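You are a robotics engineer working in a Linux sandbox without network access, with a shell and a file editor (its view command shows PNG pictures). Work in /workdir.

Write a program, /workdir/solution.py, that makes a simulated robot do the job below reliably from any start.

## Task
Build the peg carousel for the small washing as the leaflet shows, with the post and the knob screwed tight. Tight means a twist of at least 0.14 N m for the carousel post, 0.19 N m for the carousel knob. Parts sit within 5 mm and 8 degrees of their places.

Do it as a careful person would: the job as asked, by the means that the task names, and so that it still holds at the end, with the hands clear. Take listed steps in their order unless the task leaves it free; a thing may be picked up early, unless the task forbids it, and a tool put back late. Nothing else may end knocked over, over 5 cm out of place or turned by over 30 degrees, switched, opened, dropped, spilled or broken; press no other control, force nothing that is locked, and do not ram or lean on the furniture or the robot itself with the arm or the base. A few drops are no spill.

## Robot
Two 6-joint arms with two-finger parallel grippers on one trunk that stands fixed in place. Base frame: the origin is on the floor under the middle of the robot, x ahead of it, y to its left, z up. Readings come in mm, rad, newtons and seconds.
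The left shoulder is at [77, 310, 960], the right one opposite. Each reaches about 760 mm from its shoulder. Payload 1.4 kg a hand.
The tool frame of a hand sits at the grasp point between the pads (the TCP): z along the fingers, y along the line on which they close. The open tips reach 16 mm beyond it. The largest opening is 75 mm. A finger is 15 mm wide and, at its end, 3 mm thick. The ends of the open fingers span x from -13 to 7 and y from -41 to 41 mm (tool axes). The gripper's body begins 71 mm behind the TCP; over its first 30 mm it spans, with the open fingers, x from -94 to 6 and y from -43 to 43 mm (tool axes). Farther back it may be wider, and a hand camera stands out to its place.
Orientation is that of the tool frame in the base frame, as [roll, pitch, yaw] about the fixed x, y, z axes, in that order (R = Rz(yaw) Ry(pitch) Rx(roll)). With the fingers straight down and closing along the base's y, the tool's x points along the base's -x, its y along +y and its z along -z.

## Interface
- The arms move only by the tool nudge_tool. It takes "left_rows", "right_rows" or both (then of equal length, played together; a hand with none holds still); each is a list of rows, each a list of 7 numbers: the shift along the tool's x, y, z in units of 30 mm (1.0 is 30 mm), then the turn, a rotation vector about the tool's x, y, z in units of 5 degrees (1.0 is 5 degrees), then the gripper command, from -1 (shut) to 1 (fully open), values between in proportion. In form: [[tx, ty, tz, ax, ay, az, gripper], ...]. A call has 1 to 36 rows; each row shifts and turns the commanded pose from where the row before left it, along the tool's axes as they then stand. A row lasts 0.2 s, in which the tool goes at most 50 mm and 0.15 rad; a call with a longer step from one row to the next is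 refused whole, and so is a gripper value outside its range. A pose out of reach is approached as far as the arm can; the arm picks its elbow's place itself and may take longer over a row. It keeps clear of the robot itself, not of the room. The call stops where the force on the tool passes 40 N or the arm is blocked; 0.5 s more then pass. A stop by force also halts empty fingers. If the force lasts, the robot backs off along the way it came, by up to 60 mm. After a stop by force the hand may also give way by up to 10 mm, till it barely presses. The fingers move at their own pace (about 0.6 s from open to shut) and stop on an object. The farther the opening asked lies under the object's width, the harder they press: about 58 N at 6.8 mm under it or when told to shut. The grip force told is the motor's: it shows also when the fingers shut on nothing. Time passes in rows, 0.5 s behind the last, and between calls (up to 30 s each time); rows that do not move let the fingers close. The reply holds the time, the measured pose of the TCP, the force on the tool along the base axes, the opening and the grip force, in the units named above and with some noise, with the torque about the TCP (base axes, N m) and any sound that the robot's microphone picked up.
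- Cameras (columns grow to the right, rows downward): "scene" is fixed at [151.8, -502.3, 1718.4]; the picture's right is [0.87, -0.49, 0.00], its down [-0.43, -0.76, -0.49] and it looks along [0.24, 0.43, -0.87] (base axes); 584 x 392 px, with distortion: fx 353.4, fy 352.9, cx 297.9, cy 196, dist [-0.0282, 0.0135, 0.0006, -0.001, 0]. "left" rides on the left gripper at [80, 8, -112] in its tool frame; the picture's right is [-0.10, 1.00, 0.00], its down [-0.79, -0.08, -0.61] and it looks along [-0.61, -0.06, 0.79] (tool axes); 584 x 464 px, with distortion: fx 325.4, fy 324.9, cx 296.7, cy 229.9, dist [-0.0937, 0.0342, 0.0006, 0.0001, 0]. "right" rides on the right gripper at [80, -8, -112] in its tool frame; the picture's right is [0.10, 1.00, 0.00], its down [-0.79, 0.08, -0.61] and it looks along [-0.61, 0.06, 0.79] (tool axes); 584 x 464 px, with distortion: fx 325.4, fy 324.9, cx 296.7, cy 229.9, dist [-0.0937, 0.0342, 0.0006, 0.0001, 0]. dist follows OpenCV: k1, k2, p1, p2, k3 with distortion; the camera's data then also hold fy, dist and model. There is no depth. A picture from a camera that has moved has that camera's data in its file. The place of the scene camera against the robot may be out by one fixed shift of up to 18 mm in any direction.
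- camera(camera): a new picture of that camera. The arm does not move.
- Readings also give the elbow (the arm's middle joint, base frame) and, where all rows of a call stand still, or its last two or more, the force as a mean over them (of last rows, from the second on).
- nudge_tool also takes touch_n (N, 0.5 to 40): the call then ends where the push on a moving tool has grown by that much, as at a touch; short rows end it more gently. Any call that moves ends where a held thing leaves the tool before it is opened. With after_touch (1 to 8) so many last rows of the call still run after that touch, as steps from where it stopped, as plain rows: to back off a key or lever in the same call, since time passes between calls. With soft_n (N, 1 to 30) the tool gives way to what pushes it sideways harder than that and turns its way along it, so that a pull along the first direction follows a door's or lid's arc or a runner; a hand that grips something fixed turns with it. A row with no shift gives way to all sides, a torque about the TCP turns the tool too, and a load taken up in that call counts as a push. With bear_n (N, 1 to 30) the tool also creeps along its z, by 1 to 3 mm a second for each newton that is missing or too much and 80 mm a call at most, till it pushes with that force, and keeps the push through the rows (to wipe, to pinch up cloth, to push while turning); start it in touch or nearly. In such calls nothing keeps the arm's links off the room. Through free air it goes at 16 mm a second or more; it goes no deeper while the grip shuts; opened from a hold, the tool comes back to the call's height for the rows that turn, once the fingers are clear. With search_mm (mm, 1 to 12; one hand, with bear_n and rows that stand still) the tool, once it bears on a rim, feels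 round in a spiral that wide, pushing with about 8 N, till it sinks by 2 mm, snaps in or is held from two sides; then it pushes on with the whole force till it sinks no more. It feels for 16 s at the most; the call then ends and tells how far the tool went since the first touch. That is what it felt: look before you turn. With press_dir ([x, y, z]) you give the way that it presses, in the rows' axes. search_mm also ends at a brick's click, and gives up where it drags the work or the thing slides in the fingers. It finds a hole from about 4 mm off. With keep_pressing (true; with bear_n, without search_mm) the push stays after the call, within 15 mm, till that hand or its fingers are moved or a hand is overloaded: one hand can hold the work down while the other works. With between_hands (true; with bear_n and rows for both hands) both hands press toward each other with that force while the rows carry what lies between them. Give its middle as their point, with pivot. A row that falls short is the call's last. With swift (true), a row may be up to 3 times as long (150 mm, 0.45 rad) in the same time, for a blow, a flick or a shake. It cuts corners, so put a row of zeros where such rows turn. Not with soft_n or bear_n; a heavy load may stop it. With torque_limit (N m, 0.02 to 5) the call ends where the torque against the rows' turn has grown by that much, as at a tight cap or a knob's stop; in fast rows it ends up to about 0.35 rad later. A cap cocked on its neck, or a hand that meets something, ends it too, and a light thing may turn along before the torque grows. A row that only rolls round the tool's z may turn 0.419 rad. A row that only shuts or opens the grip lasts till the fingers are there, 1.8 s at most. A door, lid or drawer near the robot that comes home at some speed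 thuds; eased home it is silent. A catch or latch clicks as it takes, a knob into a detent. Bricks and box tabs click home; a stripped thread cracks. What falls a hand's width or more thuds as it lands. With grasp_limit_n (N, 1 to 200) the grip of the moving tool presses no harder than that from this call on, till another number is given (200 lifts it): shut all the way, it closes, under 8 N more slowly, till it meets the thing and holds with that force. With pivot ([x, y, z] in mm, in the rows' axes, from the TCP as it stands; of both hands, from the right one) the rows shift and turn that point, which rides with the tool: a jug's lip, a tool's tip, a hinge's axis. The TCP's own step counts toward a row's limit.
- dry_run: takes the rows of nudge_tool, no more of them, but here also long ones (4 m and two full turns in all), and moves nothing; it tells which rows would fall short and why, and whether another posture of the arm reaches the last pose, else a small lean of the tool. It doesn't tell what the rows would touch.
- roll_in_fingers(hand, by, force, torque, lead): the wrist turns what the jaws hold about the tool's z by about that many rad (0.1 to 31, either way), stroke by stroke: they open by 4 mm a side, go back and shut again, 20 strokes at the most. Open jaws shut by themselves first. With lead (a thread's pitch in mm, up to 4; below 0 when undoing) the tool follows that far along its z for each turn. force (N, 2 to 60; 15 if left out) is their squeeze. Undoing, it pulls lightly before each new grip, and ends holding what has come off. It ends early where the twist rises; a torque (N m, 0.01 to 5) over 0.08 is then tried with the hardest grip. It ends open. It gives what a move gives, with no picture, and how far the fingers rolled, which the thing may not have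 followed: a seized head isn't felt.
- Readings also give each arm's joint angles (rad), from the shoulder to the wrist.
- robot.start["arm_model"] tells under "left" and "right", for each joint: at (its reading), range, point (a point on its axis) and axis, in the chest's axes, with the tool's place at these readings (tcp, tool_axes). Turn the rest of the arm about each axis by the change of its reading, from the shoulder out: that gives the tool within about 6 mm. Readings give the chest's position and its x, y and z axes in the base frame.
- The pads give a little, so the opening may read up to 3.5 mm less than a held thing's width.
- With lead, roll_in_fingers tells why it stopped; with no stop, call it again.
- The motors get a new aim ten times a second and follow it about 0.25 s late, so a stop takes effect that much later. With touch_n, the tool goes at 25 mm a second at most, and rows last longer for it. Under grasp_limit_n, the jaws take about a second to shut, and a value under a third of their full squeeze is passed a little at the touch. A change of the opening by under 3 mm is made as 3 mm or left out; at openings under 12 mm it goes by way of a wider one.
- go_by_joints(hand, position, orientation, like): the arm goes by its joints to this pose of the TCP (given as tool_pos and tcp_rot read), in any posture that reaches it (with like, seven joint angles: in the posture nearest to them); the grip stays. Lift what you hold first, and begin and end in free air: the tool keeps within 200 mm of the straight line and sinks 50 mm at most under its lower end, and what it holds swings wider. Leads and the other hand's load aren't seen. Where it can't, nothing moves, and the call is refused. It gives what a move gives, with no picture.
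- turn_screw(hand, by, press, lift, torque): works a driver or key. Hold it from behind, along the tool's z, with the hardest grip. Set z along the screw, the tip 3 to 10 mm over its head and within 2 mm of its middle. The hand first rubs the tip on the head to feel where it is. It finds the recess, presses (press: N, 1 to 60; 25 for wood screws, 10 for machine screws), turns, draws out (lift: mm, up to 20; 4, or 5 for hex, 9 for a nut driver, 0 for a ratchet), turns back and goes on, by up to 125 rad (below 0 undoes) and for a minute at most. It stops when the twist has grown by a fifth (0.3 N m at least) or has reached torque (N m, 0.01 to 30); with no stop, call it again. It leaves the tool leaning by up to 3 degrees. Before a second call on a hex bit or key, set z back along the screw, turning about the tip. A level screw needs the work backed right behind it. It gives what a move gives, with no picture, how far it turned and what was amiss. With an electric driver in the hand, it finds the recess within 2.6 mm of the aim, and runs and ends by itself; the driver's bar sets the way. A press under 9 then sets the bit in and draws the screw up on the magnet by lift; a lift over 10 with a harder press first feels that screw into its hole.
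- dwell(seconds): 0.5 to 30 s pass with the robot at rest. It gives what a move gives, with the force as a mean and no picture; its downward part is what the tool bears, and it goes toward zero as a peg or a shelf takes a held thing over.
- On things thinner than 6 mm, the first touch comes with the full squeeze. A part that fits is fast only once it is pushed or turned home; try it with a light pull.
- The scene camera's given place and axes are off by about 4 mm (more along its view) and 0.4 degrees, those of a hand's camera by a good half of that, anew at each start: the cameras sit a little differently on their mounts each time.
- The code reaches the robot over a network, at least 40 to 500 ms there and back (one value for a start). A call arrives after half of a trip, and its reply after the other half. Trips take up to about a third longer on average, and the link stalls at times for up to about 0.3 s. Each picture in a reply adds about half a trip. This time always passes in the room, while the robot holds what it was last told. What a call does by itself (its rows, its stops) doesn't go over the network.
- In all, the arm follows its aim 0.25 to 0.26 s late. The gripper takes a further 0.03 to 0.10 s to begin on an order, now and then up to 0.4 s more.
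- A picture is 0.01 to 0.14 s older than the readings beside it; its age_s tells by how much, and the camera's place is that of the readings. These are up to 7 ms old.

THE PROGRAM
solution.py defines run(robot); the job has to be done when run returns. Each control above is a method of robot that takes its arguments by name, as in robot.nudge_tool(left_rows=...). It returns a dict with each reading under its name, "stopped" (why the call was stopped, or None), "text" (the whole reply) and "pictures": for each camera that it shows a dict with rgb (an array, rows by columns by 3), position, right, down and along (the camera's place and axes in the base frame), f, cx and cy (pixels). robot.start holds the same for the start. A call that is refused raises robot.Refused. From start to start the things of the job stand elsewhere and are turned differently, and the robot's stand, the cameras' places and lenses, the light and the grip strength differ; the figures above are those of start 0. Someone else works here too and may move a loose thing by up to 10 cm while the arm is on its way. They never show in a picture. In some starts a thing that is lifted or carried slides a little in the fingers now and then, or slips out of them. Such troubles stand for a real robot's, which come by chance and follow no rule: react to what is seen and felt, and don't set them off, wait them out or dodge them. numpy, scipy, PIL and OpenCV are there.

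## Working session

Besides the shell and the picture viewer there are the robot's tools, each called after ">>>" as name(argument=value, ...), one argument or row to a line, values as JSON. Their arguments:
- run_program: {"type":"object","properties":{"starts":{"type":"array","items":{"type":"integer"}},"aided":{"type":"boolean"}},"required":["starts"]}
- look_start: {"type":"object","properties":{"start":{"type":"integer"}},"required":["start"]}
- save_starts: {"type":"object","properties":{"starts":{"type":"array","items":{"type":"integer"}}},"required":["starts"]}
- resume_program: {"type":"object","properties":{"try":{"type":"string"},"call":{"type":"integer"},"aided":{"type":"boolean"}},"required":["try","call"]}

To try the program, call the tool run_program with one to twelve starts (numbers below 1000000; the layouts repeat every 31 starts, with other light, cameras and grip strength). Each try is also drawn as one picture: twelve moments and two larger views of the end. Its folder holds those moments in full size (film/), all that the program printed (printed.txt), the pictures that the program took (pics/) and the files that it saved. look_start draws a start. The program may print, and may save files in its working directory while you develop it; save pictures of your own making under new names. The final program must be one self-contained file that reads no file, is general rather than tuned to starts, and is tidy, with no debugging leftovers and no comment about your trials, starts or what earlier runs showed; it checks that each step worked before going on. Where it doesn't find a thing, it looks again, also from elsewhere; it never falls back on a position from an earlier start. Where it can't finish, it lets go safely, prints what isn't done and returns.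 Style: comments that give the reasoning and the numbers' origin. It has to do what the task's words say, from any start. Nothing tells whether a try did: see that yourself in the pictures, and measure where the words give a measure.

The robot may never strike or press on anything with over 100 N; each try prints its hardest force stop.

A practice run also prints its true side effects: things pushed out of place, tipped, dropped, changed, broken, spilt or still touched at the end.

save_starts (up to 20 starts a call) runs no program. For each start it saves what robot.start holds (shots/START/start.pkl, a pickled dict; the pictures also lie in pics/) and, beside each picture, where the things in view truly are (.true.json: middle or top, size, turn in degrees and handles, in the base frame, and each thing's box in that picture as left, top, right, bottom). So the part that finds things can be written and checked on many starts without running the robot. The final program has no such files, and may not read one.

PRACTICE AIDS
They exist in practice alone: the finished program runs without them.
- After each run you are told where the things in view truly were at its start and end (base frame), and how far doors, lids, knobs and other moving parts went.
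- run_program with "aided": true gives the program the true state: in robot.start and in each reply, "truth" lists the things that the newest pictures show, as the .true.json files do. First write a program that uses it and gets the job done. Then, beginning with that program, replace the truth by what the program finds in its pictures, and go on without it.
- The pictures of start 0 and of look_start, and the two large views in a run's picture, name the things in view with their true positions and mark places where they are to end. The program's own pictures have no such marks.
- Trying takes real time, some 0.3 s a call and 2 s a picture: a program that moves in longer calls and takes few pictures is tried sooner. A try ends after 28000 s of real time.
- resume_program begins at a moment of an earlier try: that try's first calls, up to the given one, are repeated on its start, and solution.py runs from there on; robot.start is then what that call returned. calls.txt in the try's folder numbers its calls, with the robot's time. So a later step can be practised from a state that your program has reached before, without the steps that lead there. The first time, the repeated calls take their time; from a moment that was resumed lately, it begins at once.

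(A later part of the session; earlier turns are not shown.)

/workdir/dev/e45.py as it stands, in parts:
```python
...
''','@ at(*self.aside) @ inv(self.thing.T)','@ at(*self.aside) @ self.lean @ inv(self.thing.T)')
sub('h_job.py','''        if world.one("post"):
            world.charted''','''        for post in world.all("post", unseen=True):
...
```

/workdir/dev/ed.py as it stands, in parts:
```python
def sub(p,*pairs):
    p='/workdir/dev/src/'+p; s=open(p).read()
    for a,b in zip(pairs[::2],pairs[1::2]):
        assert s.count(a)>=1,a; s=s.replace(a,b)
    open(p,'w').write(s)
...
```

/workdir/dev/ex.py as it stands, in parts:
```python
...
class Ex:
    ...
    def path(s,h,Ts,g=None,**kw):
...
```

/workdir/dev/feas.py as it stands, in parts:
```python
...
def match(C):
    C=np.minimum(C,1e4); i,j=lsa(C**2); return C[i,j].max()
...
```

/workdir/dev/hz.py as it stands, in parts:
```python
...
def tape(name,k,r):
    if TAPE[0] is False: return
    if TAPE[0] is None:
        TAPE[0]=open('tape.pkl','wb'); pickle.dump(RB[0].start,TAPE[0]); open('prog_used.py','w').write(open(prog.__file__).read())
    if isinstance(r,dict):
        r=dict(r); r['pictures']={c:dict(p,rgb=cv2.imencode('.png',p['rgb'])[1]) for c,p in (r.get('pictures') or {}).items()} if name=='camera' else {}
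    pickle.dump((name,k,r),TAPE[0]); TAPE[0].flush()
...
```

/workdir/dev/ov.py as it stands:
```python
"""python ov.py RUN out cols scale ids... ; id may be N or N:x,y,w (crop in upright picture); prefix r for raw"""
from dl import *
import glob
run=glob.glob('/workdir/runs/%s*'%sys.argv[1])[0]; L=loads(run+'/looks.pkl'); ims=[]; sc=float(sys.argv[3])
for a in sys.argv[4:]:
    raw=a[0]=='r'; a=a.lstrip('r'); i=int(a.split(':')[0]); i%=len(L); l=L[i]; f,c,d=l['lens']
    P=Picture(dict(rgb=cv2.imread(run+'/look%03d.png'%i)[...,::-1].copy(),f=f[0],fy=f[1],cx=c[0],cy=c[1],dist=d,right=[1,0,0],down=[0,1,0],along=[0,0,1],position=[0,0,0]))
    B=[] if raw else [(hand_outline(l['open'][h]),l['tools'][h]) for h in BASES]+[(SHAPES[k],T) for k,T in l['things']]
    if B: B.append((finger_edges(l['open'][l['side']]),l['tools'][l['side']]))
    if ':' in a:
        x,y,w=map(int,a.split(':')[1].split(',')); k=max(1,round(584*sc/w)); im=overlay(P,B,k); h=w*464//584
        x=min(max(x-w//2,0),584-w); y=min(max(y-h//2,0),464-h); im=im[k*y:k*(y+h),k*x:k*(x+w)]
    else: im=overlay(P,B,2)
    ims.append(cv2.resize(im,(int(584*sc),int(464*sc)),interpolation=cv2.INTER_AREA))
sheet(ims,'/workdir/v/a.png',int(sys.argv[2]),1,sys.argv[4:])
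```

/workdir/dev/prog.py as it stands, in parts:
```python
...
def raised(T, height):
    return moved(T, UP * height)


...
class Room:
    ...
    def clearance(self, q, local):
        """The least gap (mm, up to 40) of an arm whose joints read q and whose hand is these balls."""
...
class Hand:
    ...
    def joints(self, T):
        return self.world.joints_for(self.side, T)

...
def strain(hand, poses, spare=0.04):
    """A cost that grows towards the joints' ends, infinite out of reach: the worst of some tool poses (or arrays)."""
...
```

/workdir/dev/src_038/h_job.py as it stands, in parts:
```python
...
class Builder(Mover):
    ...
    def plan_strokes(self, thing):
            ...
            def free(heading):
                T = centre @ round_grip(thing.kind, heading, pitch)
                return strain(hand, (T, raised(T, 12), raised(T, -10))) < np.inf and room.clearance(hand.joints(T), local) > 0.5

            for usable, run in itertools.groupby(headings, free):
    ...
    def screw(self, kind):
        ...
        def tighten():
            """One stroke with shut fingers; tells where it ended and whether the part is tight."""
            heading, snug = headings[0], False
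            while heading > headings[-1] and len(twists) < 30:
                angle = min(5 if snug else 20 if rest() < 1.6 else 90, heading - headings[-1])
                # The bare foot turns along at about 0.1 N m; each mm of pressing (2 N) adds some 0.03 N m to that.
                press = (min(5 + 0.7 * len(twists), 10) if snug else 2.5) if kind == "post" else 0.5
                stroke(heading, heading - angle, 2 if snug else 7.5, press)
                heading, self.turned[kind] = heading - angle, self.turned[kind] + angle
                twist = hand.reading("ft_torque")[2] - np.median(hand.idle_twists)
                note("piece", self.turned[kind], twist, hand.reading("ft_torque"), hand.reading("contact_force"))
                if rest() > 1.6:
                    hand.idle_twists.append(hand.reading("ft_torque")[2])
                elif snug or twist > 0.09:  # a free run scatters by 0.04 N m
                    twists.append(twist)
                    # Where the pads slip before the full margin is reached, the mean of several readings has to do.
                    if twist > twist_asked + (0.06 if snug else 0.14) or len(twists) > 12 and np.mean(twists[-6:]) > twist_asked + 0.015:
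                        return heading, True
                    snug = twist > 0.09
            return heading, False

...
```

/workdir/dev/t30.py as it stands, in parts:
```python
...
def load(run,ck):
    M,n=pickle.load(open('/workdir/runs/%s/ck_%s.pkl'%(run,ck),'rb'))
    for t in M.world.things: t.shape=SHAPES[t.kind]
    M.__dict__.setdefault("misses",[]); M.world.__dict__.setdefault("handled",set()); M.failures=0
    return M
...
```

```bash
cd /workdir/runs; grep -c "left the tool" */log.txt | grep -v ":0"; for r in 039_start153 039_start124 039_start139; do echo == $r; grep -v "plan \|find " $r/log.txt | grep -B8 -A6 "left the tool" | cut -c1-220 | head -40; done
```

```text
029_start9/log.txt:9
032_start9/log.txt:1
035_start13/log.txt:1
036_start30/log.txt:1
039_start124/log.txt:1
039_start139/log.txt:1
039_start153/log.txt:2
== 039_start153
[44 128s] CHECKPOINT 00 44
[44 128s] ===== fitting the dish
[49 144s] look 19 right dish 0.86/3.3 foot 0.72/0.8 peg t 0.76/0.3 peg 0.78/0.3 peg 0.76/0.1 peg 0.93/0.0
[52 147s] arrive right [ 34.  57.  64.  38. -22.   1.] [-1.  1. -1.  1.  1. -1.] [ 0.16 -0.18  0.53 -0.56 -0.07  0.14] miss [ 0.5 -1.   0.5]
[53 147s] look 20 right dish 0.86/1.2 peg t 0.67/0.4 peg 0.84/0.4 peg 0.76/0.1
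[57 151s] look 21 right dish* 0.84/2.2 peg 0.75/1.8 peg t 0.68/0.3 peg 0.77/0.3
[57 151s] in hand [-0.02  0.85 -1.49 -0.04  0.95  1.32]
[57 151s] target 5.08 0 0.0 0
[58 154s] TEXT ['stopped in row 6 (right hand): the held thing left the tool; the commanded pose is now the measured one'] | stopped
[58 154s] TROUBLE the hand met something
[59 154s] look 22 right dish* 0.16(c0.0)/0.1 peg 0.88/0.1
[60 157s] ===== fitting the dish
[64 162s] look 23 right fing 0.85/0.0 dish 0.27/23.1 disc 0.98/2.4 foot 0.80/0.6 peg t 0.85/0.7 post 0.79/0.4 peg 0.72/0.0 peg 0.74/0.0 peg 0.78/0.0
[64 162s] missing [] []
[68 176s] look 24 left dish 0.88/4.1 foot 0.82/0.9 peg 0.79/0.2 peg t 0.84/0.3 peg 0.69/0.2
[71 180s] arrive left [-31.  59.  61.  37.  -6.  77.] [ 1.  1. -1. -1. -1. -1.] [-0.1   0.    0.23 -0.25 -0.14  0.01] miss [1.  1.  0.8]
[72 180s] look 25 left dish 0.89/2.6 foot 0.79/0.4 peg 0.81/0.2 peg t 0.89/0.1 peg 0.71/0.2 peg 0.90/0.0
[76 184s] look 26 left dish* 0.85/1.4 foot 0.71/1.2 peg t 0.70/3.2 peg 0.78/0.2 peg 0.82/0.1 peg 0.98/0.1
[76 184s] in hand [ 0.33  2.01 -0.42  0.    0.56  0.6 ]
[76 184s] target 6.86 0 0.0 0
[77 187s] TEXT ['stopped in row 6 (left hand): the held thing left the tool; the commanded pose is now the measured one'] | stopped
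[77 187s] TROUBLE the hand met something
[78 187s] look 27 left dish* 0.20(c0.0)/0.3 foot 0.70/0.5 peg t 0.90/0.9 peg 0.73/0.1 post 0.97/0.9 peg 0.71/0.1
[79 190s] ===== fitting the dish
[84 202s] look 28 right fing 0.82/0.0 dish 0.91/13.1 disc 0.85/1.8 foot 0.80/1.5 peg t 0.84/0.2 peg 0.90/0.1 peg 0.84/0.0 peg 0.81/0.0 post 0.92/0.1 peg 0.72/0.0
[84 202s] missing [] []
[87 210s] look 29 right dish 0.94/1.2 disc 0.85/0.2 hub 0.85/0.4 peg t 0.76/0.3 peg 0.89/0.0 peg 0.73/0.1
== 039_start124
[41 128s] CHECKPOINT 00 41
[41 128s] ===== fitting the dish
[45 138s] look 17 left dish 0.82/4.7 peg t 0.72/0.1 peg 0.80/0.1 peg 0.81/0.0
[48 142s] arrive left [-36.  62.  56.  33.  -3.  78.] [-1.  1. -1.  1.  1.  1.] [ 0.04  0.17 -0.09 -0.13 -0.19 -0.17] miss [-0.3  0.4  0.8]
[49 142s] look 18 left dish 0.80/0.5 peg t 0.71/0.1 peg 0.80/0.1 peg 0.94/0.0
[53 146s] look 19 left dish* 0.74/3.9 peg t 0.72/2.5 peg 0.72/0.1
[53 146s] in hand [ 0.14  2.09  0.38 -0.81  0.89  1.06]
[53 146s] target 5.07 0 0.0 0
[54 151s] TEXT ['stopped in row 11 (left hand): the held thing left the tool; the commanded pose is now the measured one'] | stopped
[54 151s] TROUBLE the hand met something
[55 151s] look 20 left dish* 0.12(c0.0)/0.1 peg 0.72/1.1 peg t 0.78/0.1 post 0.56/0.9
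[56 154s] ===== fitting the dish
[61 165s] look 21 right fing 0.92/0.0 dish 0.31/21.0 peg t 0.90/0.7 post 0.92/0.7 peg 0.93/0.7
[61 165s] missing [] []
[64 173s] look 22 right dish 0.94/0.6 disc 0.86/0.3 peg 0.81/0.6 peg t 0.84/0.1 peg 0.95/0.1
== 039_start139
[30 126s] arrive left [-28.  50.  69.  50.  -1.   3.] [-1.  1.  1. -1.  1. -1.] [ 0.13  0.05 -0.17  0.16 -0.21  0.01] miss [-0.3 -0.3 -0.4]
[31 126s] look 15 left foot 0.84/0.6 dish 0.65/0.3 peg t 0.75/0.3 peg 0.81/0.2
[39 138s] look 16 left foot 0.83/2.5 hub 0.68/1.2 disc 0.67/0.3 peg 0.82/0.3 peg 0.77/0.3 peg 0.74/0.3 peg 0.67/0.4
[39 138s] CHECKPOINT 00 39
[39 138s] ===== fitting the dish
[44 153s] look 17 right dish 0.89/4.3 peg t 0.73/0.4 peg 0.78/0.1 peg 0.84/0.2 peg 0.91/0.3
[47 157s] arrive right [ 34.  52.  72.  49. -26.   9.] [-1. -1.  1. -1.  1.  1.] [-0.06 -0.36  0.26 -0.27  0.23  0.08] miss [-0.5 -0.4 -1.3]
[48 157s] look 18 right dish 0.88/2.0 peg t 0.71/0.2 peg 0.78/0.1 peg 0.77/0.0
[51 163s] TEXT ['stopped in row 5 (right hand): the held thing left the tool; the commanded pose is now the measured one'] | stopped
[51 163s] TROUBLE the dish slipped out of the fingers
[52 163s] look 19 right dish* 0.20/1.5 peg t 0.69/0.4 peg 0.80/0.3 peg 0.90/0.0
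[53 168s] ===== fitting the dish
[57 174s] look 20 right fing 0.92/0.0 dish 0.88/3.3 post 0.81/2.5 peg t 0.83/1.1 peg 0.77/0.5
[57 174s] missing [] []
[60 180s] look 21 right dish 0.81/2.9 peg 0.82/0.3 peg t 0.72/0.2 peg 0.88/0.2
```

```bash
cd /workdir/runs; for r in 035_start13 036_start30 032_start9; do echo == $r; grep -v "plan \|find " $r/log.txt | grep -B3 -A1 "left the tool" | cut -c1-200 | head -12; done; cd /workdir/dev; cat > t42.py <<'E'
import pickle,glob,os,re
import numpy as np
for d in sorted(glob.glob('/workdir/runs/039_*')):
    L=open(d+'/log.txt').read().split('\n')
    n=[int(re.match(r'\[(\d+)',l)[1]) for l in L if 'look' in l and 'dish*' in l][:1]
    f=open(d+'/tape.pkl','rb'); T=[pickle.load(f) for _ in range(n[0]+4)]
    out=[]
    for name,k,r in T[n[0]-3:]:
        if name=='nudge_tool':
            s='left' if 'left_rows' in k else 'right'
            out.append('%d rows op %.1f F %.0f%s'%(len(k[s+'_rows']),r[s+'_opening'],r[s+'_grasp_force'],' STOP' if r['stopped'] else ''))
    print(os.path.basename(d),out)
E
python3 t42.py
```

```text
== 035_start13
[211 386s] look 50 left hub 0.75/1.9 disc 0.74/0.5 peg t 0.59/0.1 peg 0.87/0.1
[215 390s] look 51 left hub* 0.76/1.0 disc 0.74/2.6 peg t 0.63/0.2 peg 0.89/0.3
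[215 390s] in hand [-0.12 -0.1   1.23  0.03  0.34 -0.22]
[216 393s] TEXT ['stopped in row 5 (left hand): the held thing left the tool; the commanded pose is now the measured one'] | stopped
[216 393s] TROUBLE the hand met something
== 036_start30
[1201 1833s] look 325 left peg t 0.72/2.9 peg 0.76/0.1
[1205 1838s] look 326 left peg t 0.71/2.4 peg* 0.80/1.2
[1205 1838s] in hand [ 0.8  -0.74  0.04 -1.07 -0.5  -0.16]
[1206 1843s] TEXT ['heard: thud', 'stopped in row 13 (left hand): the held thing left the tool; the commanded pose is now the measured one'] | stopped
[1206 1843s] TROUBLE the hand met something
== 032_start9
[1896 2923s] look 681 left foot 0.92(c0.0)/4.1 dish 0.82/0.2 peg* 0.71/0.4
[1898 2934s] look 682 right fing 0.71/0.0 dish 0.64/3.8 hub 0.46/0.1 foot 0.88(c0.4)/0.1 disc 0.66/0.2 arm 0.43(c0.0)/6.5 arm 0.30(c0.3)/0.1 arm 0.28(c0.2)/0.4 peg 0.60/0.8 knob 0.68/0.1 peg 0.18(c0.0
[1898 2934s] look 683 right fing 0.71/0.0 dish 0.66/0.1 hub 0.65/0.1 arm 0.58/1.5 arm 0.31/1.8 arm 0.68/3.8 arm 0.68/3.8
[1899 2937s] TEXT ['stopped in row 3 (left hand): the held thing left the tool; the commanded pose is now the measured one'] | stopped
[1899 2937s] ===== fitting the peg
039_start124 ['4 rows op 19.0 F 0', '1 rows op 3.6 F 59', '5 rows op 3.6 F 58', '26 rows op 0.0 F 44 STOP', '1 rows op 16.1 F 0']
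039_start125 ['3 rows op 19.0 F 0', '1 rows op 2.1 F 55', '5 rows op 2.1 F 55', '23 rows op 2.1 F 55', '16 rows op 75.0 F 0']
039_start126 ['3 rows op 18.5 F 0', '1 rows op 3.1 F 54', '5 rows op 3.1 F 54', '18 rows op 3.1 F 54', '30 rows op 75.0 F 0']
039_start127 ['3 rows op 18.5 F 0', '1 rows op 3.6 F 52', '5 rows op 3.6 F 52', '19 rows op 22.1 F 0', '1 rows op 75.0 F 0', '25 rows op 3.6 F 52']
039_start129 ['3 rows op 18.7 F 0', '1 rows op 2.6 F 58', '5 rows op 2.6 F 58', '18 rows op 2.6 F 58', '22 rows op 74.9 F 0']
039_start132 ['3 rows op 19.0 F 0', '1 rows op 3.0 F 53', '5 rows op 3.0 F 53', '21 rows op 3.0 F 53', '35 rows op 74.9 F 0']
039_start138 ['3 rows op 19.0 F 0', '1 rows op 3.2 F 57', '5 rows op 3.2 F 57', '21 rows op 3.2 F 57', '27 rows op 75.0 F 0']
039_start139 ['3 rows op 18.9 F 0', '1 rows op 3.5 F 56', '5 rows op 0.0 F 42 STOP', '1 rows op 16.0 F 0', '10 rows op 16.0 F 0']
039_start151 ['3 rows op 19.2 F 0', '1 rows op 2.4 F 51', '5 rows op 2.4 F 51', '26 rows op 2.4 F 51', '27 rows op 74.9 F 0']
039_start152 ['3 rows op 18.9 F 0', '1 rows op 2.8 F 60', '5 rows op 2.8 F 60', '18 rows op 2.8 F 60', '33 rows op 75.0 F 0']
039_start153 ['3 rows op 19.3 F 0', '1 rows op 2.1 F 58', '5 rows op 2.1 F 58', '22 rows op 0.0 F 40 STOP', '1 rows op 16.0 F 0']
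039_start154 ['4 rows op 19.1 F 0', '1 rows op 2.5 F 58', '5 rows op 2.5 F 58', '17 rows op 2.5 F 58', '15 rows op 75.0 F 0']
```

```bash
cd /workdir/runs; cat 039_start125/printed.txt; awk '/===== fitting the knob/{f=1} /===== fitting the peg/{f=0} f' 039_start125/log.txt | grep -v "plan \|find \|arrive" | cut -c1-170 | head -120
```

```text
layout 1 []
The post is tight at 0.21 N m.
fitting the arm: the arm isn't where it was
fitting the arm: there is no clear way for the hand
tightening the knob: the knob doesn't get tight
The knob is tight at 0.70 N m.
The carousel is built.
5196s real, 2181s robot, fitted 17
[691 1272s] ===== fitting the knob
[694 1283s] look 197 left fing 0.65/0.0 knob 0.70/2.4 arm t 0.57/1.9
[698 1287s] look 198 left fing 0.67/0.0 knob 0.73/2.8 arm t 0.52/0.3
[702 1292s] look 199 left knob* 0.72/2.0 arm t 0.45/0.5
[702 1292s] in hand [ 0.98  0.52 -0.9   0.66  0.57 -0.15]
[702 1292s] target 16.85 0 0.0 0
[706 1315s] view [-0.14  0.97 -0.21]
[708 1315s] look 200 right fing 0.78/0.0 disc 0.83/0.3 hub 0.78(c0.4)/0.3 dish 0.74/0.8 arm 0.71/1.3 arm 0.88/0.7 arm 0.77/0.4 arm 0.78/0.3 arm 0.80/0.1 arm 0.76/0.1 post
[708 1315s] look 201 left disc 0.78/1.3 hub 0.73/0.6 arm 0.90/0.1 arm 0.83/0.5 arm 0.81/0.2 knob* 0.63(c0.6)/0.5 arm t 0.70/0.7 arm 0.84/0.0 post 0.83/0.1
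[713 1320s] look 202 right fing 0.78/0.0 disc 0.84/0.2 hub 0.77(c0.5)/0.2 dish 0.71/0.2 arm 0.72/0.3 arm 0.89/0.2 arm 0.82/0.2 arm 0.77/0.1 arm 0.79/0.1 arm 0.73/0.0 post
[713 1320s] look 203 left disc 0.78/1.1 hub 0.74/0.1 dish 0.73/0.1 arm 0.90/0.2 arm 0.83/0.2 arm 0.79/0.1 knob* 0.67(c0.6)/0.1 arm t 0.70/0.2 arm 0.89/0.0 post 0.75/0.0
[713 1320s] hover [-0.03  1.53 11.08] aside [0. 0.]
[718 1326s] look 204 right fing 0.77/0.0 disc 0.81/0.2 hub 0.78/0.2 dish 0.71/0.1 arm 0.74/0.2 arm 0.89/0.1 arm 0.82/0.1 arm 0.77/0.0 arm 0.81/0.1 arm 0.74/0.0 post 0.70/
[718 1326s] look 205 left disc 0.75/0.6 hub 0.75/0.1 dish 0.85/0.1 arm 0.82/0.1 arm 0.91/0.2 knob* 0.65(c0.6)/0.1 arm 0.80/0.1 arm t 0.70/0.2 arm 0.89/0.0 post 0.78/0.1
[718 1326s] hover [-0.32 -0.09  4.74] aside [0. 0.]
[731 1340s] look 206 right fing 0.78/0.0 disc 0.81/0.3 hub 0.75(c0.4)/0.2 dish 0.70/0.2 arm 0.75/0.1 arm 0.89/0.1 arm 0.84/0.1 arm 0.80/0.2 arm 0.81/0.0 arm 0.72/0.0 post
[731 1340s] probe [-0.03 -0.29 -0.4 ] [2.5, 0.5, 5.2]
[732 1349s] start thread 76
[736 1356s] look 207 left fing 0.78/0.0 disc 0.80/1.4 hub 0.85/0.4 dish 0.80/0.8 arm 0.81/1.0 arm 0.87/1.0 knob 0.64/1.1 arm 0.75/0.9 arm 0.80/0.4 arm 0.97/0.4 post 0.76/
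[736 1356s] after True [-0.1   0.27 -0.38  0.02  0.01  0.  ]
[736 1356s] CHECKPOINT 11t 736
[736 1356s] ===== tightening the knob
[736 1356s] strokes left 25 53.71 -90.29
[739 1364s] look 208 left fing 0.90/0.0 disc 0.82/0.8 dish 0.95/0.7 knob 0.64/0.1
[745 1377s] piece 162 0.0 [0.12, -0.01, 0.05] [-1.2, 0.3, -0.1]
[746 1379s] piece 216.0 0.04 [-0.06, 0.27, 0.09] [-1.6, -0.2, -0.2]
[748 1380s] look 209 left fing 0.81/0.0 disc 0.84/0.5 dish 0.98/1.1 knob 0.68/0.7
[748 1380s] height [416.65 182.79 988.07]
[751 1392s] piece 306.0 0.03 [-0.15, 0.11, 0.08] [-1.8, 0.7, -0.3]
[752 1394s] piece 360.0 0.05 [0.16, 0.47, 0.1] [-0.8, -2.2, 0.5]
[754 1395s] look 210 left fing 0.80/0.0 disc 0.85/0.5 dish 0.97/0.4 knob 0.63/0.7
[754 1395s] height [416.94 183.23 987.8 ]
[757 1406s] piece 450.0 0.03 [-0.02, -0.05, 0.08] [-2.4, 0.4, 0.4]
[758 1409s] piece 504.0 0.02 [0.08, -0.12, 0.07] [-3.9, -1.8, -2.9]
[760 1411s] look 211 left fing 0.79/0.0 disc 0.83/1.3 dish 0.97/0.5 knob 0.65/0.4
[760 1411s] height [416.17 184.06 987.61]
[763 1422s] piece 594.0 0.0 [-0.08, 0.0, 0.06] [-2.0, -0.4, -0.5]
[764 1424s] piece 648.0 0.04 [0.15, 0.18, 0.1] [-3.2, -1.8, -0.2]
[766 1426s] look 212 left fing 0.79/0.0 disc 0.84/0.7 dish 0.97/0.1 knob 0.60/0.6
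[766 1426s] height [416.2  184.67 987.26]
[769 1437s] piece 738.0 -0.02 [0.14, 0.07, 0.04] [-2.2, -0.8, -0.2]
[770 1439s] piece 792.0 -0.03 [0.06, 0.05, 0.03] [-2.7, -1.1, 0.3]
[772 1440s] look 213 left fing 0.80/0.0 disc 0.86/0.5 dish 0.93/0.5 knob 0.67/0.6
[772 1440s] height [416.06 184.61 986.69]
[775 1452s] piece 882.0 0.0 [0.07, -0.07, 0.06] [-2.7, -1.4, -0.4]
[776 1454s] piece 936.0 0.0 [0.1, 0.13, 0.06] [-2.7, -2.1, 0.5]
[778 1455s] look 214 left fing 0.80/0.0 disc 0.89/0.5 dish 0.92/0.1 knob 0.67/0.6
[778 1455s] height [416.01 184.8  986.24]
[781 1467s] piece 1026.0 -0.06 [0.09, 0.17, 0.0] [-1.3, -0.4, -0.1]
[782 1469s] piece 1080.0 0.02 [0.16, 0.14, 0.08] [-2.3, -2.5, -0.3]
[784 1471s] look 215 left fing 0.81/0.0 disc 0.82/2.4 dish 0.91/0.2 knob 0.68/0.6
[784 1471s] height [415.41 186.53 985.69]
[787 1482s] piece 1170.0 0.02 [0.03, -0.19, 0.08] [-2.8, -1.8, 0.6]
[788 1484s] piece 1224.0 -0.02 [-0.09, -0.31, 0.04] [-5.1, -1.1, 0.5]
[790 1486s] look 216 left fing 0.82/0.0 disc 0.84/3.3 dish 0.86/0.2 knob 0.66/0.5
[790 1486s] height [414.   188.7  985.25]
[793 1497s] piece 1314.0 -0.01 [-0.08, -0.06, 0.05] [-3.0, 0.1, 1.2]
[794 1500s] piece 1368.0 -0.01 [0.16, -0.08, 0.05] [-3.6, -1.0, -0.4]
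[796 1501s] look 217 left fing 0.79/0.0 disc 0.87/0.8 dish 0.76/0.5 knob 0.64/0.5
[796 1501s] height [414.06 189.7  984.62]
[799 1512s] piece 1458.0 0.05 [0.1, -0.02, 0.1] [-3.4, -0.6, -0.8]
[800 1515s] piece 1512.0 -0.03 [0.1, -0.05, 0.03] [-3.9, -2.0, 0.2]
[802 1516s] look 218 left fing 0.80/0.0 disc 0.87/0.8 dish 0.71/0.2 knob 0.63/0.3
[802 1516s] height [413.61 190.12 984.32]
[805 1527s] piece 1602.0 -0.0 [0.02, 0.07, 0.05] [-2.9, -0.8, -0.1]
[806 1530s] piece 1656.0 0.0 [0.22, 0.06, 0.05] [-2.5, -1.2, 0.9]
[808 1531s] look 219 left fing 0.81/0.0 disc 0.87/0.4 dish 0.70/0.2 knob 0.61/0.3
[808 1531s] height [413.7  190.45 983.69]
[811 1540s] piece 1676.0 -0.02 [0.16, -0.02, 0.03] [1.0, -1.4, 1.8]
[812 1542s] piece 1696.0 0.0 [0.01, -0.14, 0.05] [1.7, -0.6, 2.3]
[813 1543s] piece 1716.0 -0.01 [0.13, 0.0, 0.04] [1.2, -0.8, 2.1]
[814 1544s] piece 1736.0 0.01 [0.02, -0.04, 0.06] [-2.4, -1.0, 0.2]
[815 1546s] piece 1756.0 0.06 [0.12, -0.22, 0.11] [-4.0, -1.3, -0.3]
[816 1548s] piece 1776.0 0.0 [0.14, -0.09, 0.05] [-2.6, -0.6, -0.3]
[817 1549s] piece 1796.0 -0.03 [0.16, 0.03, 0.02] [-3.7, -1.9, -0.4]
[818 1550s] piece 1800.0 0.03 [0.15, -0.05, 0.08] [-4.1, -1.7, -0.7]
[820 1552s] look 220 left fing 0.81/0.0 disc 0.86/0.2 dish 0.68/0.2 knob 0.65/0.3
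[820 1552s] height [413.57 190.19 983.18]
[823 1560s] piece 1820.0 0.0 [0.04, 0.02, 0.05] [2.5, -0.9, 1.6]
[824 1562s] piece 1840.0 0.01 [0.1, 0.04, 0.06] [2.5, -1.4, 3.0]
[825 1563s] piece 1860.0 0.02 [0.14, -0.06, 0.07] [1.6, -2.7, 2.0]
[826 1565s] piece 1880.0 0.03 [0.12, -0.18, 0.08] [-2.1, -1.4, 0.2]
[827 1566s] piece 1900.0 0.0 [0.2, 0.04, 0.05] [-2.4, -1.6, 0.2]
[828 1568s] piece 1920.0 0.04 [-0.05, -0.15, 0.09] [-3.4, 1.0, -0.8]
[829 1569s] piece 1940.0 0.01 [-0.01, -0.43, 0.06] [-4.8, 0.7, -0.9]
[830 1570s] piece 1944.0 0.03 [0.06, -0.46, 0.08] [-5.8, -0.8, -0.2]
[832 1572s] look 221 left fing 0.79/0.0 disc 0.84/3.7 dish 0.49/0.5 knob 0.75/0.9
[832 1572s] height [412.54 193.69 982.55]
[835 1581s] piece 1964.0 0.05 [0.05, 0.03, 0.1] [1.4, -1.0, 3.3]
[836 1583s] piece 1984.0 -0.01 [0.18, -0.13, 0.04] [1.1, -2.1, 3.2]
[837 1584s] piece 2004.0 -0.04 [0.02, -0.16, 0.01] [-0.1, -1.3, 4.0]
[838 1586s] piece 2024.0 0.03 [0.14, 0.06, 0.08] [-1.2, -1.1, -0.8]
[839 1587s] piece 2044.0 0.02 [0.18, -0.2, 0.07] [-3.3, -0.8, 0.6]
[840 1589s] piece 2064.0 0.03 [0.1, -0.25, 0.08] [-4.5, -0.9, -0.1]
[841 1590s] piece 2084.0 -0.02 [0.09, -0.44, 0.03] [-5.1, -0.7, 0.3]
[842 1591s] piece 2088.0 0.02 [0.16, -0.3, 0.07] [-4.0, -0.7, 0.0]
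[844 1593s] look 222 left fing 0.80/0.0 disc 0.84/1.8 dish 0.64/0.9 knob 0.72/0.6
[844 1593s] height [411.99 195.35 982.21]
[847 1603s] piece 2108.0 0.03 [0.02, -0.02, 0.08] [2.3, -1.8, 0.3]
[848 1604s] piece 2128.0 0.18 [0.1, 0.08, 0.23] [2.2, -1.9, 0.8]
[849 1606s] piece 2133.0 0.18 [0.05, 0.05, 0.23] [0.2, -0.6, -1.7]
[850 1607s] piece 2138.0 0.07 [0.05, -0.01, 0.12] [0.6, -0.4, -2.1]
[851 1608s] piece 2158.0 0.2 [0.19, -0.05, 0.25] [0.1, -1.1, -2.1]
[852 1610s] piece 2163.0 0.2 [0.21, -0.01, 0.25] [2.0, -2.4, 1.5]
[853 1611s] piece 2168.0 0.18 [0.17, -0.08, 0.23] [-2.3, -1.5, -5.7]
[854 1613s] piece 2173.0 -0.01 [0.14, -0.11, 0.04] [-2.9, -0.4, -0.6]
[855 1614s] piece 2193.0 0.09 [0.12, -0.17, 0.14] [-4.5, -2.0, 0.1]
[856 1616s] piece 2198.0 0.17 [0.1, -0.1, 0.22] [-4.1, -0.4, 0.6]
[857 1617s] piece 2203.0 0.17 [0.2, -0.1, 0.22] [-2.7, -1.0, -0.5]
[858 1618s] piece 2208.0 0.14 [0.2, -0.11, 0.19] [-4.1, 0.0, -0.4]
[859 1620s] piece 2213.0 0.05 [0.14, -0.14, 0.1] [-3.6, 0.7, -0.4]
[860 1621s] piece 2232.0 0.16 [0.1, -0.38, 0.21] [-5.0, 0.4, -0.1]
[862 1623s] look 223 left fing 0.82/0.0 disc 0.81/5.7 dish 0.51/1.7 knob 0.69/1.6
[862 1623s] height [410.54 200.92 981.94]
[865 1632s] piece 2252.0 0.07 [-0.05, -0.13, 0.12] [1.7, -0.9, 1.1]
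[866 1633s] piece 2272.0 0.04 [-0.05, 0.03, 0.09] [1.8, -0.4, 2.6]
[867 1635s] piece 2292.0 0.19 [-0.02, 0.02, 0.24] [1.4, -0.9, 2.5]
[868 1636s] piece 2297.0 0.15 [0.0, -0.03, 0.2] [0.8, -0.1, -1.8]
[869 1638s] piece 2302.0 0.01 [-0.11, -0.02, 0.06] [1.2, -0.2, -0.1]
[870 1639s] piece 2322.0 0.18 [-0.03, -0.02, 0.23] [-2.5, -0.2, -0.1]
```

```bash
cd /workdir/runs; awk '/===== fitting the knob/{f=1} /===== fitting the peg/{f=0} f' 039_start125/log.txt | grep -v "plan \|find \|arrive" | cut -c1-130 | tail -n +121; for d in 03[6-9]_*; do echo $d $(grep -h "is tight\|get tight" $d/printed.txt | sed 's/The \(.*\) is tight at/\1/; s/ N m.//' | tr '\n' ' ') ; done
```

```text
[871 1640s] piece 2327.0 0.12 [0.0, -0.06, 0.17] [-2.7, -0.5, 0.0]
[872 1642s] piece 2332.0 0.0 [0.04, -0.02, 0.05] [-1.7, -0.5, -0.6]
[873 1644s] piece 2352.0 0.17 [0.04, -0.09, 0.22] [-2.9, 1.4, 1.5]
[874 1645s] piece 2357.0 0.1 [0.09, -0.1, 0.15] [-4.0, 1.6, 0.2]
[875 1646s] piece 2362.0 0.06 [0.11, -0.07, 0.11] [-4.1, -0.2, -0.3]
[876 1648s] piece 2376.0 0.11 [-0.01, -0.28, 0.16] [-4.8, 1.3, -0.3]
[878 1649s] look 224 left fing 0.83/0.0 disc 0.46/7.6 dish 0.64/8.6 knob 0.63/0.3
[878 1649s] height [411.33 208.48 982.06]
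[881 1658s] piece 2396.0 0.09 [0.02, 0.02, 0.14] [-0.1, -0.2, -0.1]
[882 1660s] piece 2401.0 0.0 [-0.01, -0.07, 0.05] [1.0, 0.4, 4.3]
[883 1661s] piece 2421.0 0.27 [0.04, 0.03, 0.32] [0.6, -1.6, 3.9]
[884 1662s] piece 2426.0 0.08 [0.01, 0.03, 0.13] [0.6, -0.9, 4.7]
[885 1664s] piece 2446.0 0.18 [0.11, 0.01, 0.23] [1.3, -1.7, 3.5]
[886 1665s] piece 2451.0 0.19 [-0.03, 0.0, 0.24] [-1.5, 0.4, 1.4]
[887 1667s] piece 2456.0 0.16 [0.09, -0.09, 0.21] [-4.3, 0.4, 1.0]
[889 1668s] look 225 left fing 0.83/0.0 disc 0.79/0.8 dish 0.94/1.2 knob 0.70/0.3
[889 1668s] height [410.94 208.19 981.97]
[889 1668s] TROUBLE the knob doesn't get tight
[892 1675s] look 226 left fing 0.89/0.0 dish 0.62/1.5 disc 0.78/0.8 hub 0.47(c0.5)/0.7 foot 0.59(c0.0)/0.4 arm 0.17(c0.1)/14.3 arm
[892 1675s] look 227 left fing 0.90/0.0 dish 0.70/0.1 hub 0.72(c0.1)/0.7 arm 0.76/3.4 arm 0.87/2.3 arm 0.84/2.6 arm 0.87/2.0
[892 1675s] ===== tightening the knob
[892 1675s] strokes left 25 63.57 -92.43
[894 1681s] look 228 left fing 0.90/0.0 disc 0.80/1.2 dish 0.89/0.8 knob 0.61/0.1
[900 1692s] piece 2476.0 0.7 [0.07, 0.18, 0.75] [0.2, -2.6, 4.6]
[904 1698s] look 229 left fing 0.74/0.0 dish 0.75/5.3 disc 0.74/0.9 hub 0.48(c0.0)/0.4 foot 0.61(c0.0)/0.4 arm 0.83/7.1 arm 0.89/2
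[904 1698s] CHECKPOINT 11 904
036_start10
036_start14 post 0.25
036_start19 post 0.31 knob 0.30
036_start23 post 0.40 knob 0.28
036_start30 post 0.29 knob 0.27
036_start34 post 0.38 knob 0.27
036_start38 post 0.30 knob 0.33
036_start60 post 0.34 knob 0.23
037_start10 post 0.36 knob 0.27
037_start11 post 0.23 knob 0.30
037_start14
037_start15 post 0.31
037_start16 post 0.30 knob 0.34
037_start17 post 0.42 knob 0.29
037_start18 post 0.35 knob 0.30
037_start30 post 0.33
038_start114 post 0.41 knob 0.30
038_start117 post 0.40 knob 0.31
038_start118 post 0.36 knob 0.27
038_start119 post 0.39 knob 0.28
039_start124 post 0.41 knob 0.29
039_start125 post 0.21 tightening the knob: the knob doesn't get tight knob 0.70
039_start126 post 0.41 knob 0.32
039_start127 post 0.37 knob 0.26
039_start129 post 0.30 knob 0.27
039_start132 post 0.34
039_start138 post 0.35 knob 0.27
039_start139 post 0.42 knob 0.26
039_start151 post 0.30 knob 0.38
039_start152 post 0.27 knob 0.26
039_start153 post 0.33 knob 0.26
039_start154 post 0.26 knob 0.29
```

```bash
cd /workdir/dev; export OMP_NUM_THREADS=1; cat t23.py | head -30; python3 t23.py 039_start125 left 893 903 | cut -c1-220; python3 ov.py 039_start125 2 1.0 225 226 228 229
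```

```text
from dl import *
import glob
run=glob.glob('/workdir/runs/%s*'%sys.argv[1])[0]; T=loads(run+'/tape.pkl'); side=sys.argv[2]; a,b=int(sys.argv[3]),int(sys.argv[4]); L=float(sys.argv[5]) if len(sys.argv)>5 else 0
P0=None
for i in range(a,b+1):
    n,k,r=T[i]
    if not isinstance(r,dict) or side+'_tool_pos' not in r or n=='camera': print(i,n); continue
    P=read_pose(r,side); q=joints_for(side,P)
    if P0 is None: P0=P; q0=q; loc=apply(inv(P0),P0[:3,3]-L*UP)
    s=''
    if n=='go_by_joints':
        C=pose(Rotation.from_euler('xyz',k['orientation']).as_matrix(),k['position']); s='cmd %s %s'%((apply(C,loc)-apply(P0,loc)).round(1),((joints_for(side,C)-q0)/DEG).round(1))
    print(i,n[:5],(apply(P,loc)-apply(P0,loc)).round(1),((q-q0)/DEG).round(1),r[side+'_contact_force'],s,'STOP' if r['stopped'] else '')
893 nudge [0. 0. 0.] [0. 0. 0. 0. 0. 0.] [-2.3, 0.2, -1.4]  
894 camera
895 nudge [ 1.2 -1.1  0. ] [ 1.1  1.4 -1.8  1.5 -3.1 -1.8] [-2.3, 0.2, -1.9]  
896 go_by [-5.9  1.  -8.7] [ 0.2 -0.7  2.6 -1.1 -0.9 -0.8] [2.5, -0.4, 0.9] cmd [-1.6  0.9 -6.9] [-0.  -1.2  3.2 -2.7  0.3  0.2] 
897 dwell [-3.8  1.3 -8.3] [ 0.1 -1.1  3.2 -2.2 -0.2 -0.5] [1.8, -0.6, 1.1]  
898 nudge [ 1.1 -3.5 -7.8] [ -5.1  12.3 -15.4  24.6  24.3  80.8] [-2.4, 2.7, -1.5]  
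899 nudge [-0.9 -2.4 -7.4] [ -5.1  12.2 -15.3  25.4  24.4  82.5] [2.9, -1.8, 4.1]  
900 nudge [-3.6 -2.1 -7.6] [-4.6  6.4 -7.4 14.9 21.9 64.1] [0.2, -2.6, 4.6]  
901 nudge [-1.5 -1.8 -7.8] [-4.5  6.3 -7.1 13.5 21.6 60. ] [-1.9, 0.8, -1.0]  
902 nudge [-10.4 -11.6  21.5] [ -6.4   6.4 -13.9  20.7  21.8  61.9] [-1.2, 0.4, -1.5]  
903 nudge [-82.9  14.2   6.1] [-1.6 -3.6  0.8 18.4  0.1  1.7] [0.6, -0.2, 0.5]  
```

View /workdir/v/a.png

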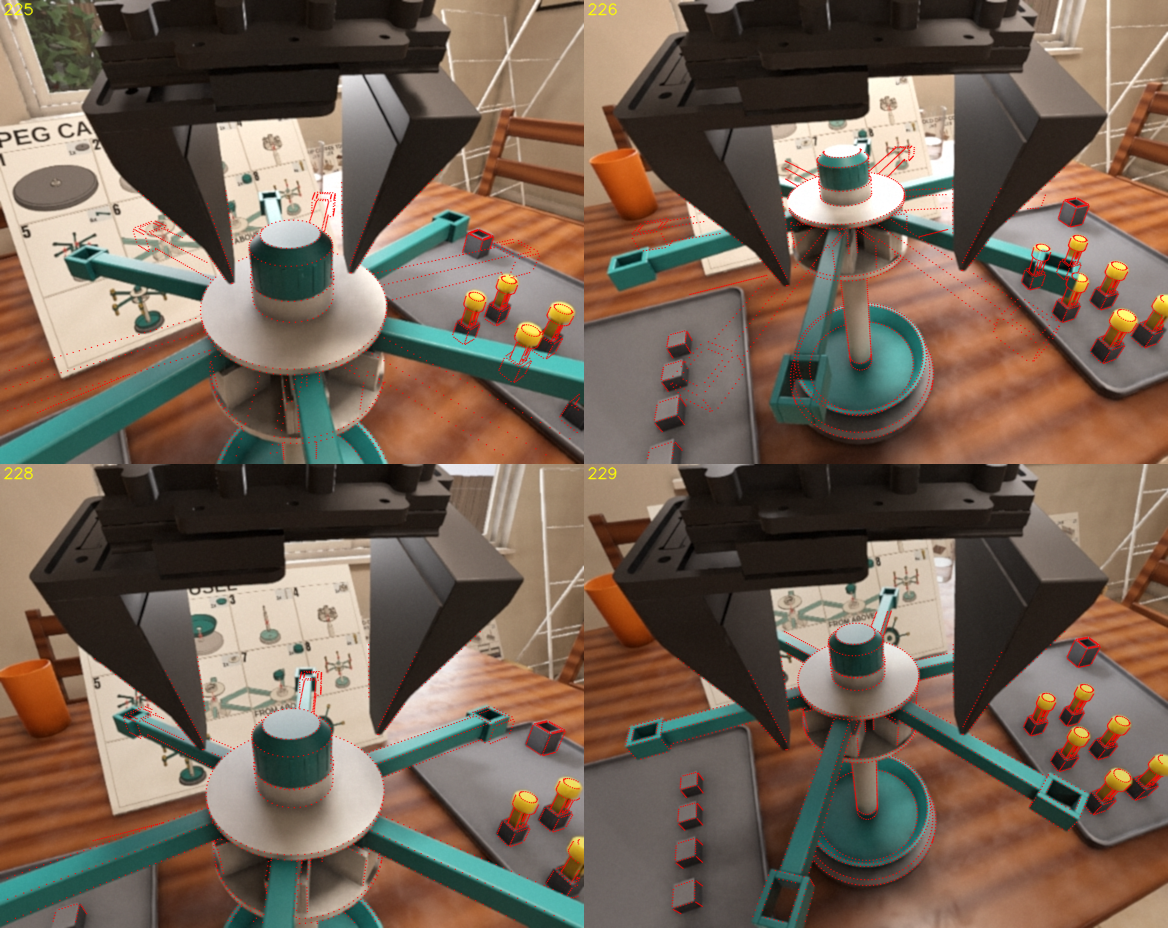

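```bash
cd /workdir/dev; export OMP_NUM_THREADS=1; python3 - <<'E'
from ed import *
sub('h_job.py','''                # The bare foot turns along at about 0.1 N m; each mm of pressing (2 N) adds some 0.03 N m to that.
                press = (min(5 + 0.7 * len(twists), 10) if snug else 2.5) if kind == "post" else 0.5
''','''                # The foot turns along at about 0.1 N m, or twice that with all parts on it; each mm of pressing (2 N) adds 0.03.
                press = min((5 if kind == "post" else 1) + 0.7 * len(twists), 10) if snug else 2.5 if kind == "post" else 0.5
''',
'''                return strain(hand, (T, raised(T, 12), raised(T, -10))) < np.inf and room.clearance(hand.joints(T), local) > 0.5
''','''                return strain(hand, (T, raised(T, 12), raised(T, -10)), 0.065) < np.inf and room.clearance(hand.joints(T), local) > 0.5
''')
E
python3 build.py; cat /workdir/runs/039_start127/printed.txt;  awk '/===== fitting the peg/{f=1} f' /workdir/runs/039_start127/log.txt | grep "turn \|TROUBLE\|=====\|in hand\|after\|hover\|probe" | cut -c1-150 | head -90
```

```text
layout 3 []
The post is tight at 0.37 N m.
fitting the arm: the arm isn't where it was
The knob is tight at 0.26 N m.
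fitting the peg: the peg sits turned in the fingers
fitting the peg: the peg sits turned in the fingers
fitting the peg: the peg sits turned in the fingers
fitting the peg: the peg sits turned in the fingers
The carousel is built.
4366s real, 1746s robot, fitted 17
[778 1275s] ===== fitting the peg
[789 1291s] in hand [-0.82  0.48  0.47  0.08  1.    0.82]
[793 1305s] turn [0.59 0.6  0.51 0.45 0.8  0.69 0.72 0.63 0.52 0.56 0.63 0.61]
[793 1305s] TROUBLE the peg sits turned in the fingers
[796 1309s] ===== fitting the peg
[801 1328s] turn [0.55 0.68 0.59 0.61 0.56 0.84 0.85 0.61 0.44 0.51 0.61 0.61]
[806 1332s] hover [ 0.88  1.01 58.95] aside [0. 0.]
[811 1335s] hover [ 0.23 -0.41 52.44] aside [0. 0.]
[823 1345s] probe [-0.57  0.02 43.45] [1.6, -1.8, 2.0]
[829 1351s] after True [ 0.21 -0.19 -0.05 -0.02 -0.11 -0.71]
[829 1351s] ===== fitting the peg
[839 1365s] in hand [-1.72 -1.99  0.98 -0.21  0.71  0.49]
[843 1376s] turn [0.59 0.61 0.51 0.85 0.86 0.76 0.74 0.64 0.53 0.58 0.63 0.67]
[843 1376s] TROUBLE the peg sits turned in the fingers
[846 1380s] ===== fitting the peg
[851 1397s] turn [0.79 0.72 0.53 0.82 0.66 0.88 0.9  0.88 0.54 0.64 0.63 0.79]
[856 1401s] hover [-1.55  0.5  57.75] aside [0. 0.]
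[861 1405s] hover [ 0.93 -0.5  52.89] aside [0. 0.]
[865 1409s] hover [ 0.2  -0.17 53.08] aside [0. 0.]
[877 1418s] probe [-0.48  0.5  43.32] [2.1, -1.8, 0.6]
[883 1424s] after True [-0.42  0.06  0.14  0.44  0.16 -0.24]
[883 1424s] ===== fitting the peg
[894 1442s] in hand [-3.29 -3.43 -1.31 -0.32  1.51  0.74]
[898 1455s] turn [0.62 0.66 0.55 0.84 0.78 0.72 0.73 0.68 0.57 0.61 0.67 0.68]
[898 1455s] TROUBLE the peg sits turned in the fingers
[901 1459s] ===== fitting the peg
[905 1467s] turn [0.79 0.63 0.73 0.69 0.69 0.72 0.72 0.71 0.68 0.53 0.77 0.8 ]
[905 1467s] TROUBLE the peg sits turned in the fingers
[908 1472s] ===== fitting the peg
[927 1507s] turn [0.54 0.41 0.34 0.51 0.36 0.81 0.8  0.68 0.45 0.44 0.37 0.53]
[932 1512s] hover [ 1.2   0.26 59.47] aside [0. 0.]
[937 1516s] hover [ 0.58  0.52 52.34] aside [0. 0.]
[941 1520s] hover [ 0.05  0.33 53.33] aside [0. 0.]
[953 1530s] probe [ 0.99  0.74 43.84] [2.8, 0.8, 1.1]
[959 1535s] after True [ 0.07  0.14  0.03 -0.3  -0.29  1.11]
[959 1535s] ===== fitting the peg
[970 1557s] in hand [ 0.39 -1.06  0.54 -0.98 -0.52  0.11]
[974 1572s] turn [0.71 0.71 0.64 0.61 0.67 0.85 0.85 0.84 0.62 0.58 0.71 0.68]
[979 1576s] hover [ 0.36  0.57 60.87] aside [0. 0.]
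[984 1580s] hover [-0.52  0.44 51.79] aside [0. 0.]
[988 1584s] hover [-0.05 -0.03 52.41] aside [0. 0.]
[1000 1594s] probe [ 0.53  0.06 43.19] [1.6, -0.5, 1.3]
[1006 1600s] after True [-0.73 -2.14 -0.09 -2.29  0.14 -0.24]
[1006 1600s] ===== fitting the peg
[1017 1626s] in hand [ 0.84 -0.8   0.25 -1.28  0.03  0.81]
[1021 1639s] turn [0.79 0.48 0.57 0.62 0.7  0.9  0.91 0.89 0.52 0.68 0.78 0.79]
[1026 1643s] hover [-0.43  1.28 57.99] aside [0. 0.]
[1031 1647s] hover [ 0.3   0.36 53.52] aside [0. 0.]
[1043 1657s] probe [ 1.01 -0.44 44.44] [3.2, -0.9, 2.0]
[1049 1663s] after True [ 0.33 -0.63  0.05 -1.03  0.38  0.02]
[1049 1663s] ===== fitting the peg
[1060 1682s] in hand [ 0.82 -0.04 -0.34 -0.11 -0.46  0.57]
[1064 1695s] turn [0.65 0.68 0.69 0.69 0.41 0.75 0.76 0.7  0.68 0.61 0.75 0.75]
[1069 1699s] hover [-0.3  -1.53 58.28] aside [0. 0.]
[1074 1703s] hover [-0.   -0.16 53.48] aside [0. 0.]
[1086 1714s] probe [-0.67 -0.06 43.15] [1.5, -0.4, 0.0]
[1094 1721s] after True [-0.13 -0.04  0.49  0.93 -0.02  0.4 ]
[1094 1721s] ===== the last look
```

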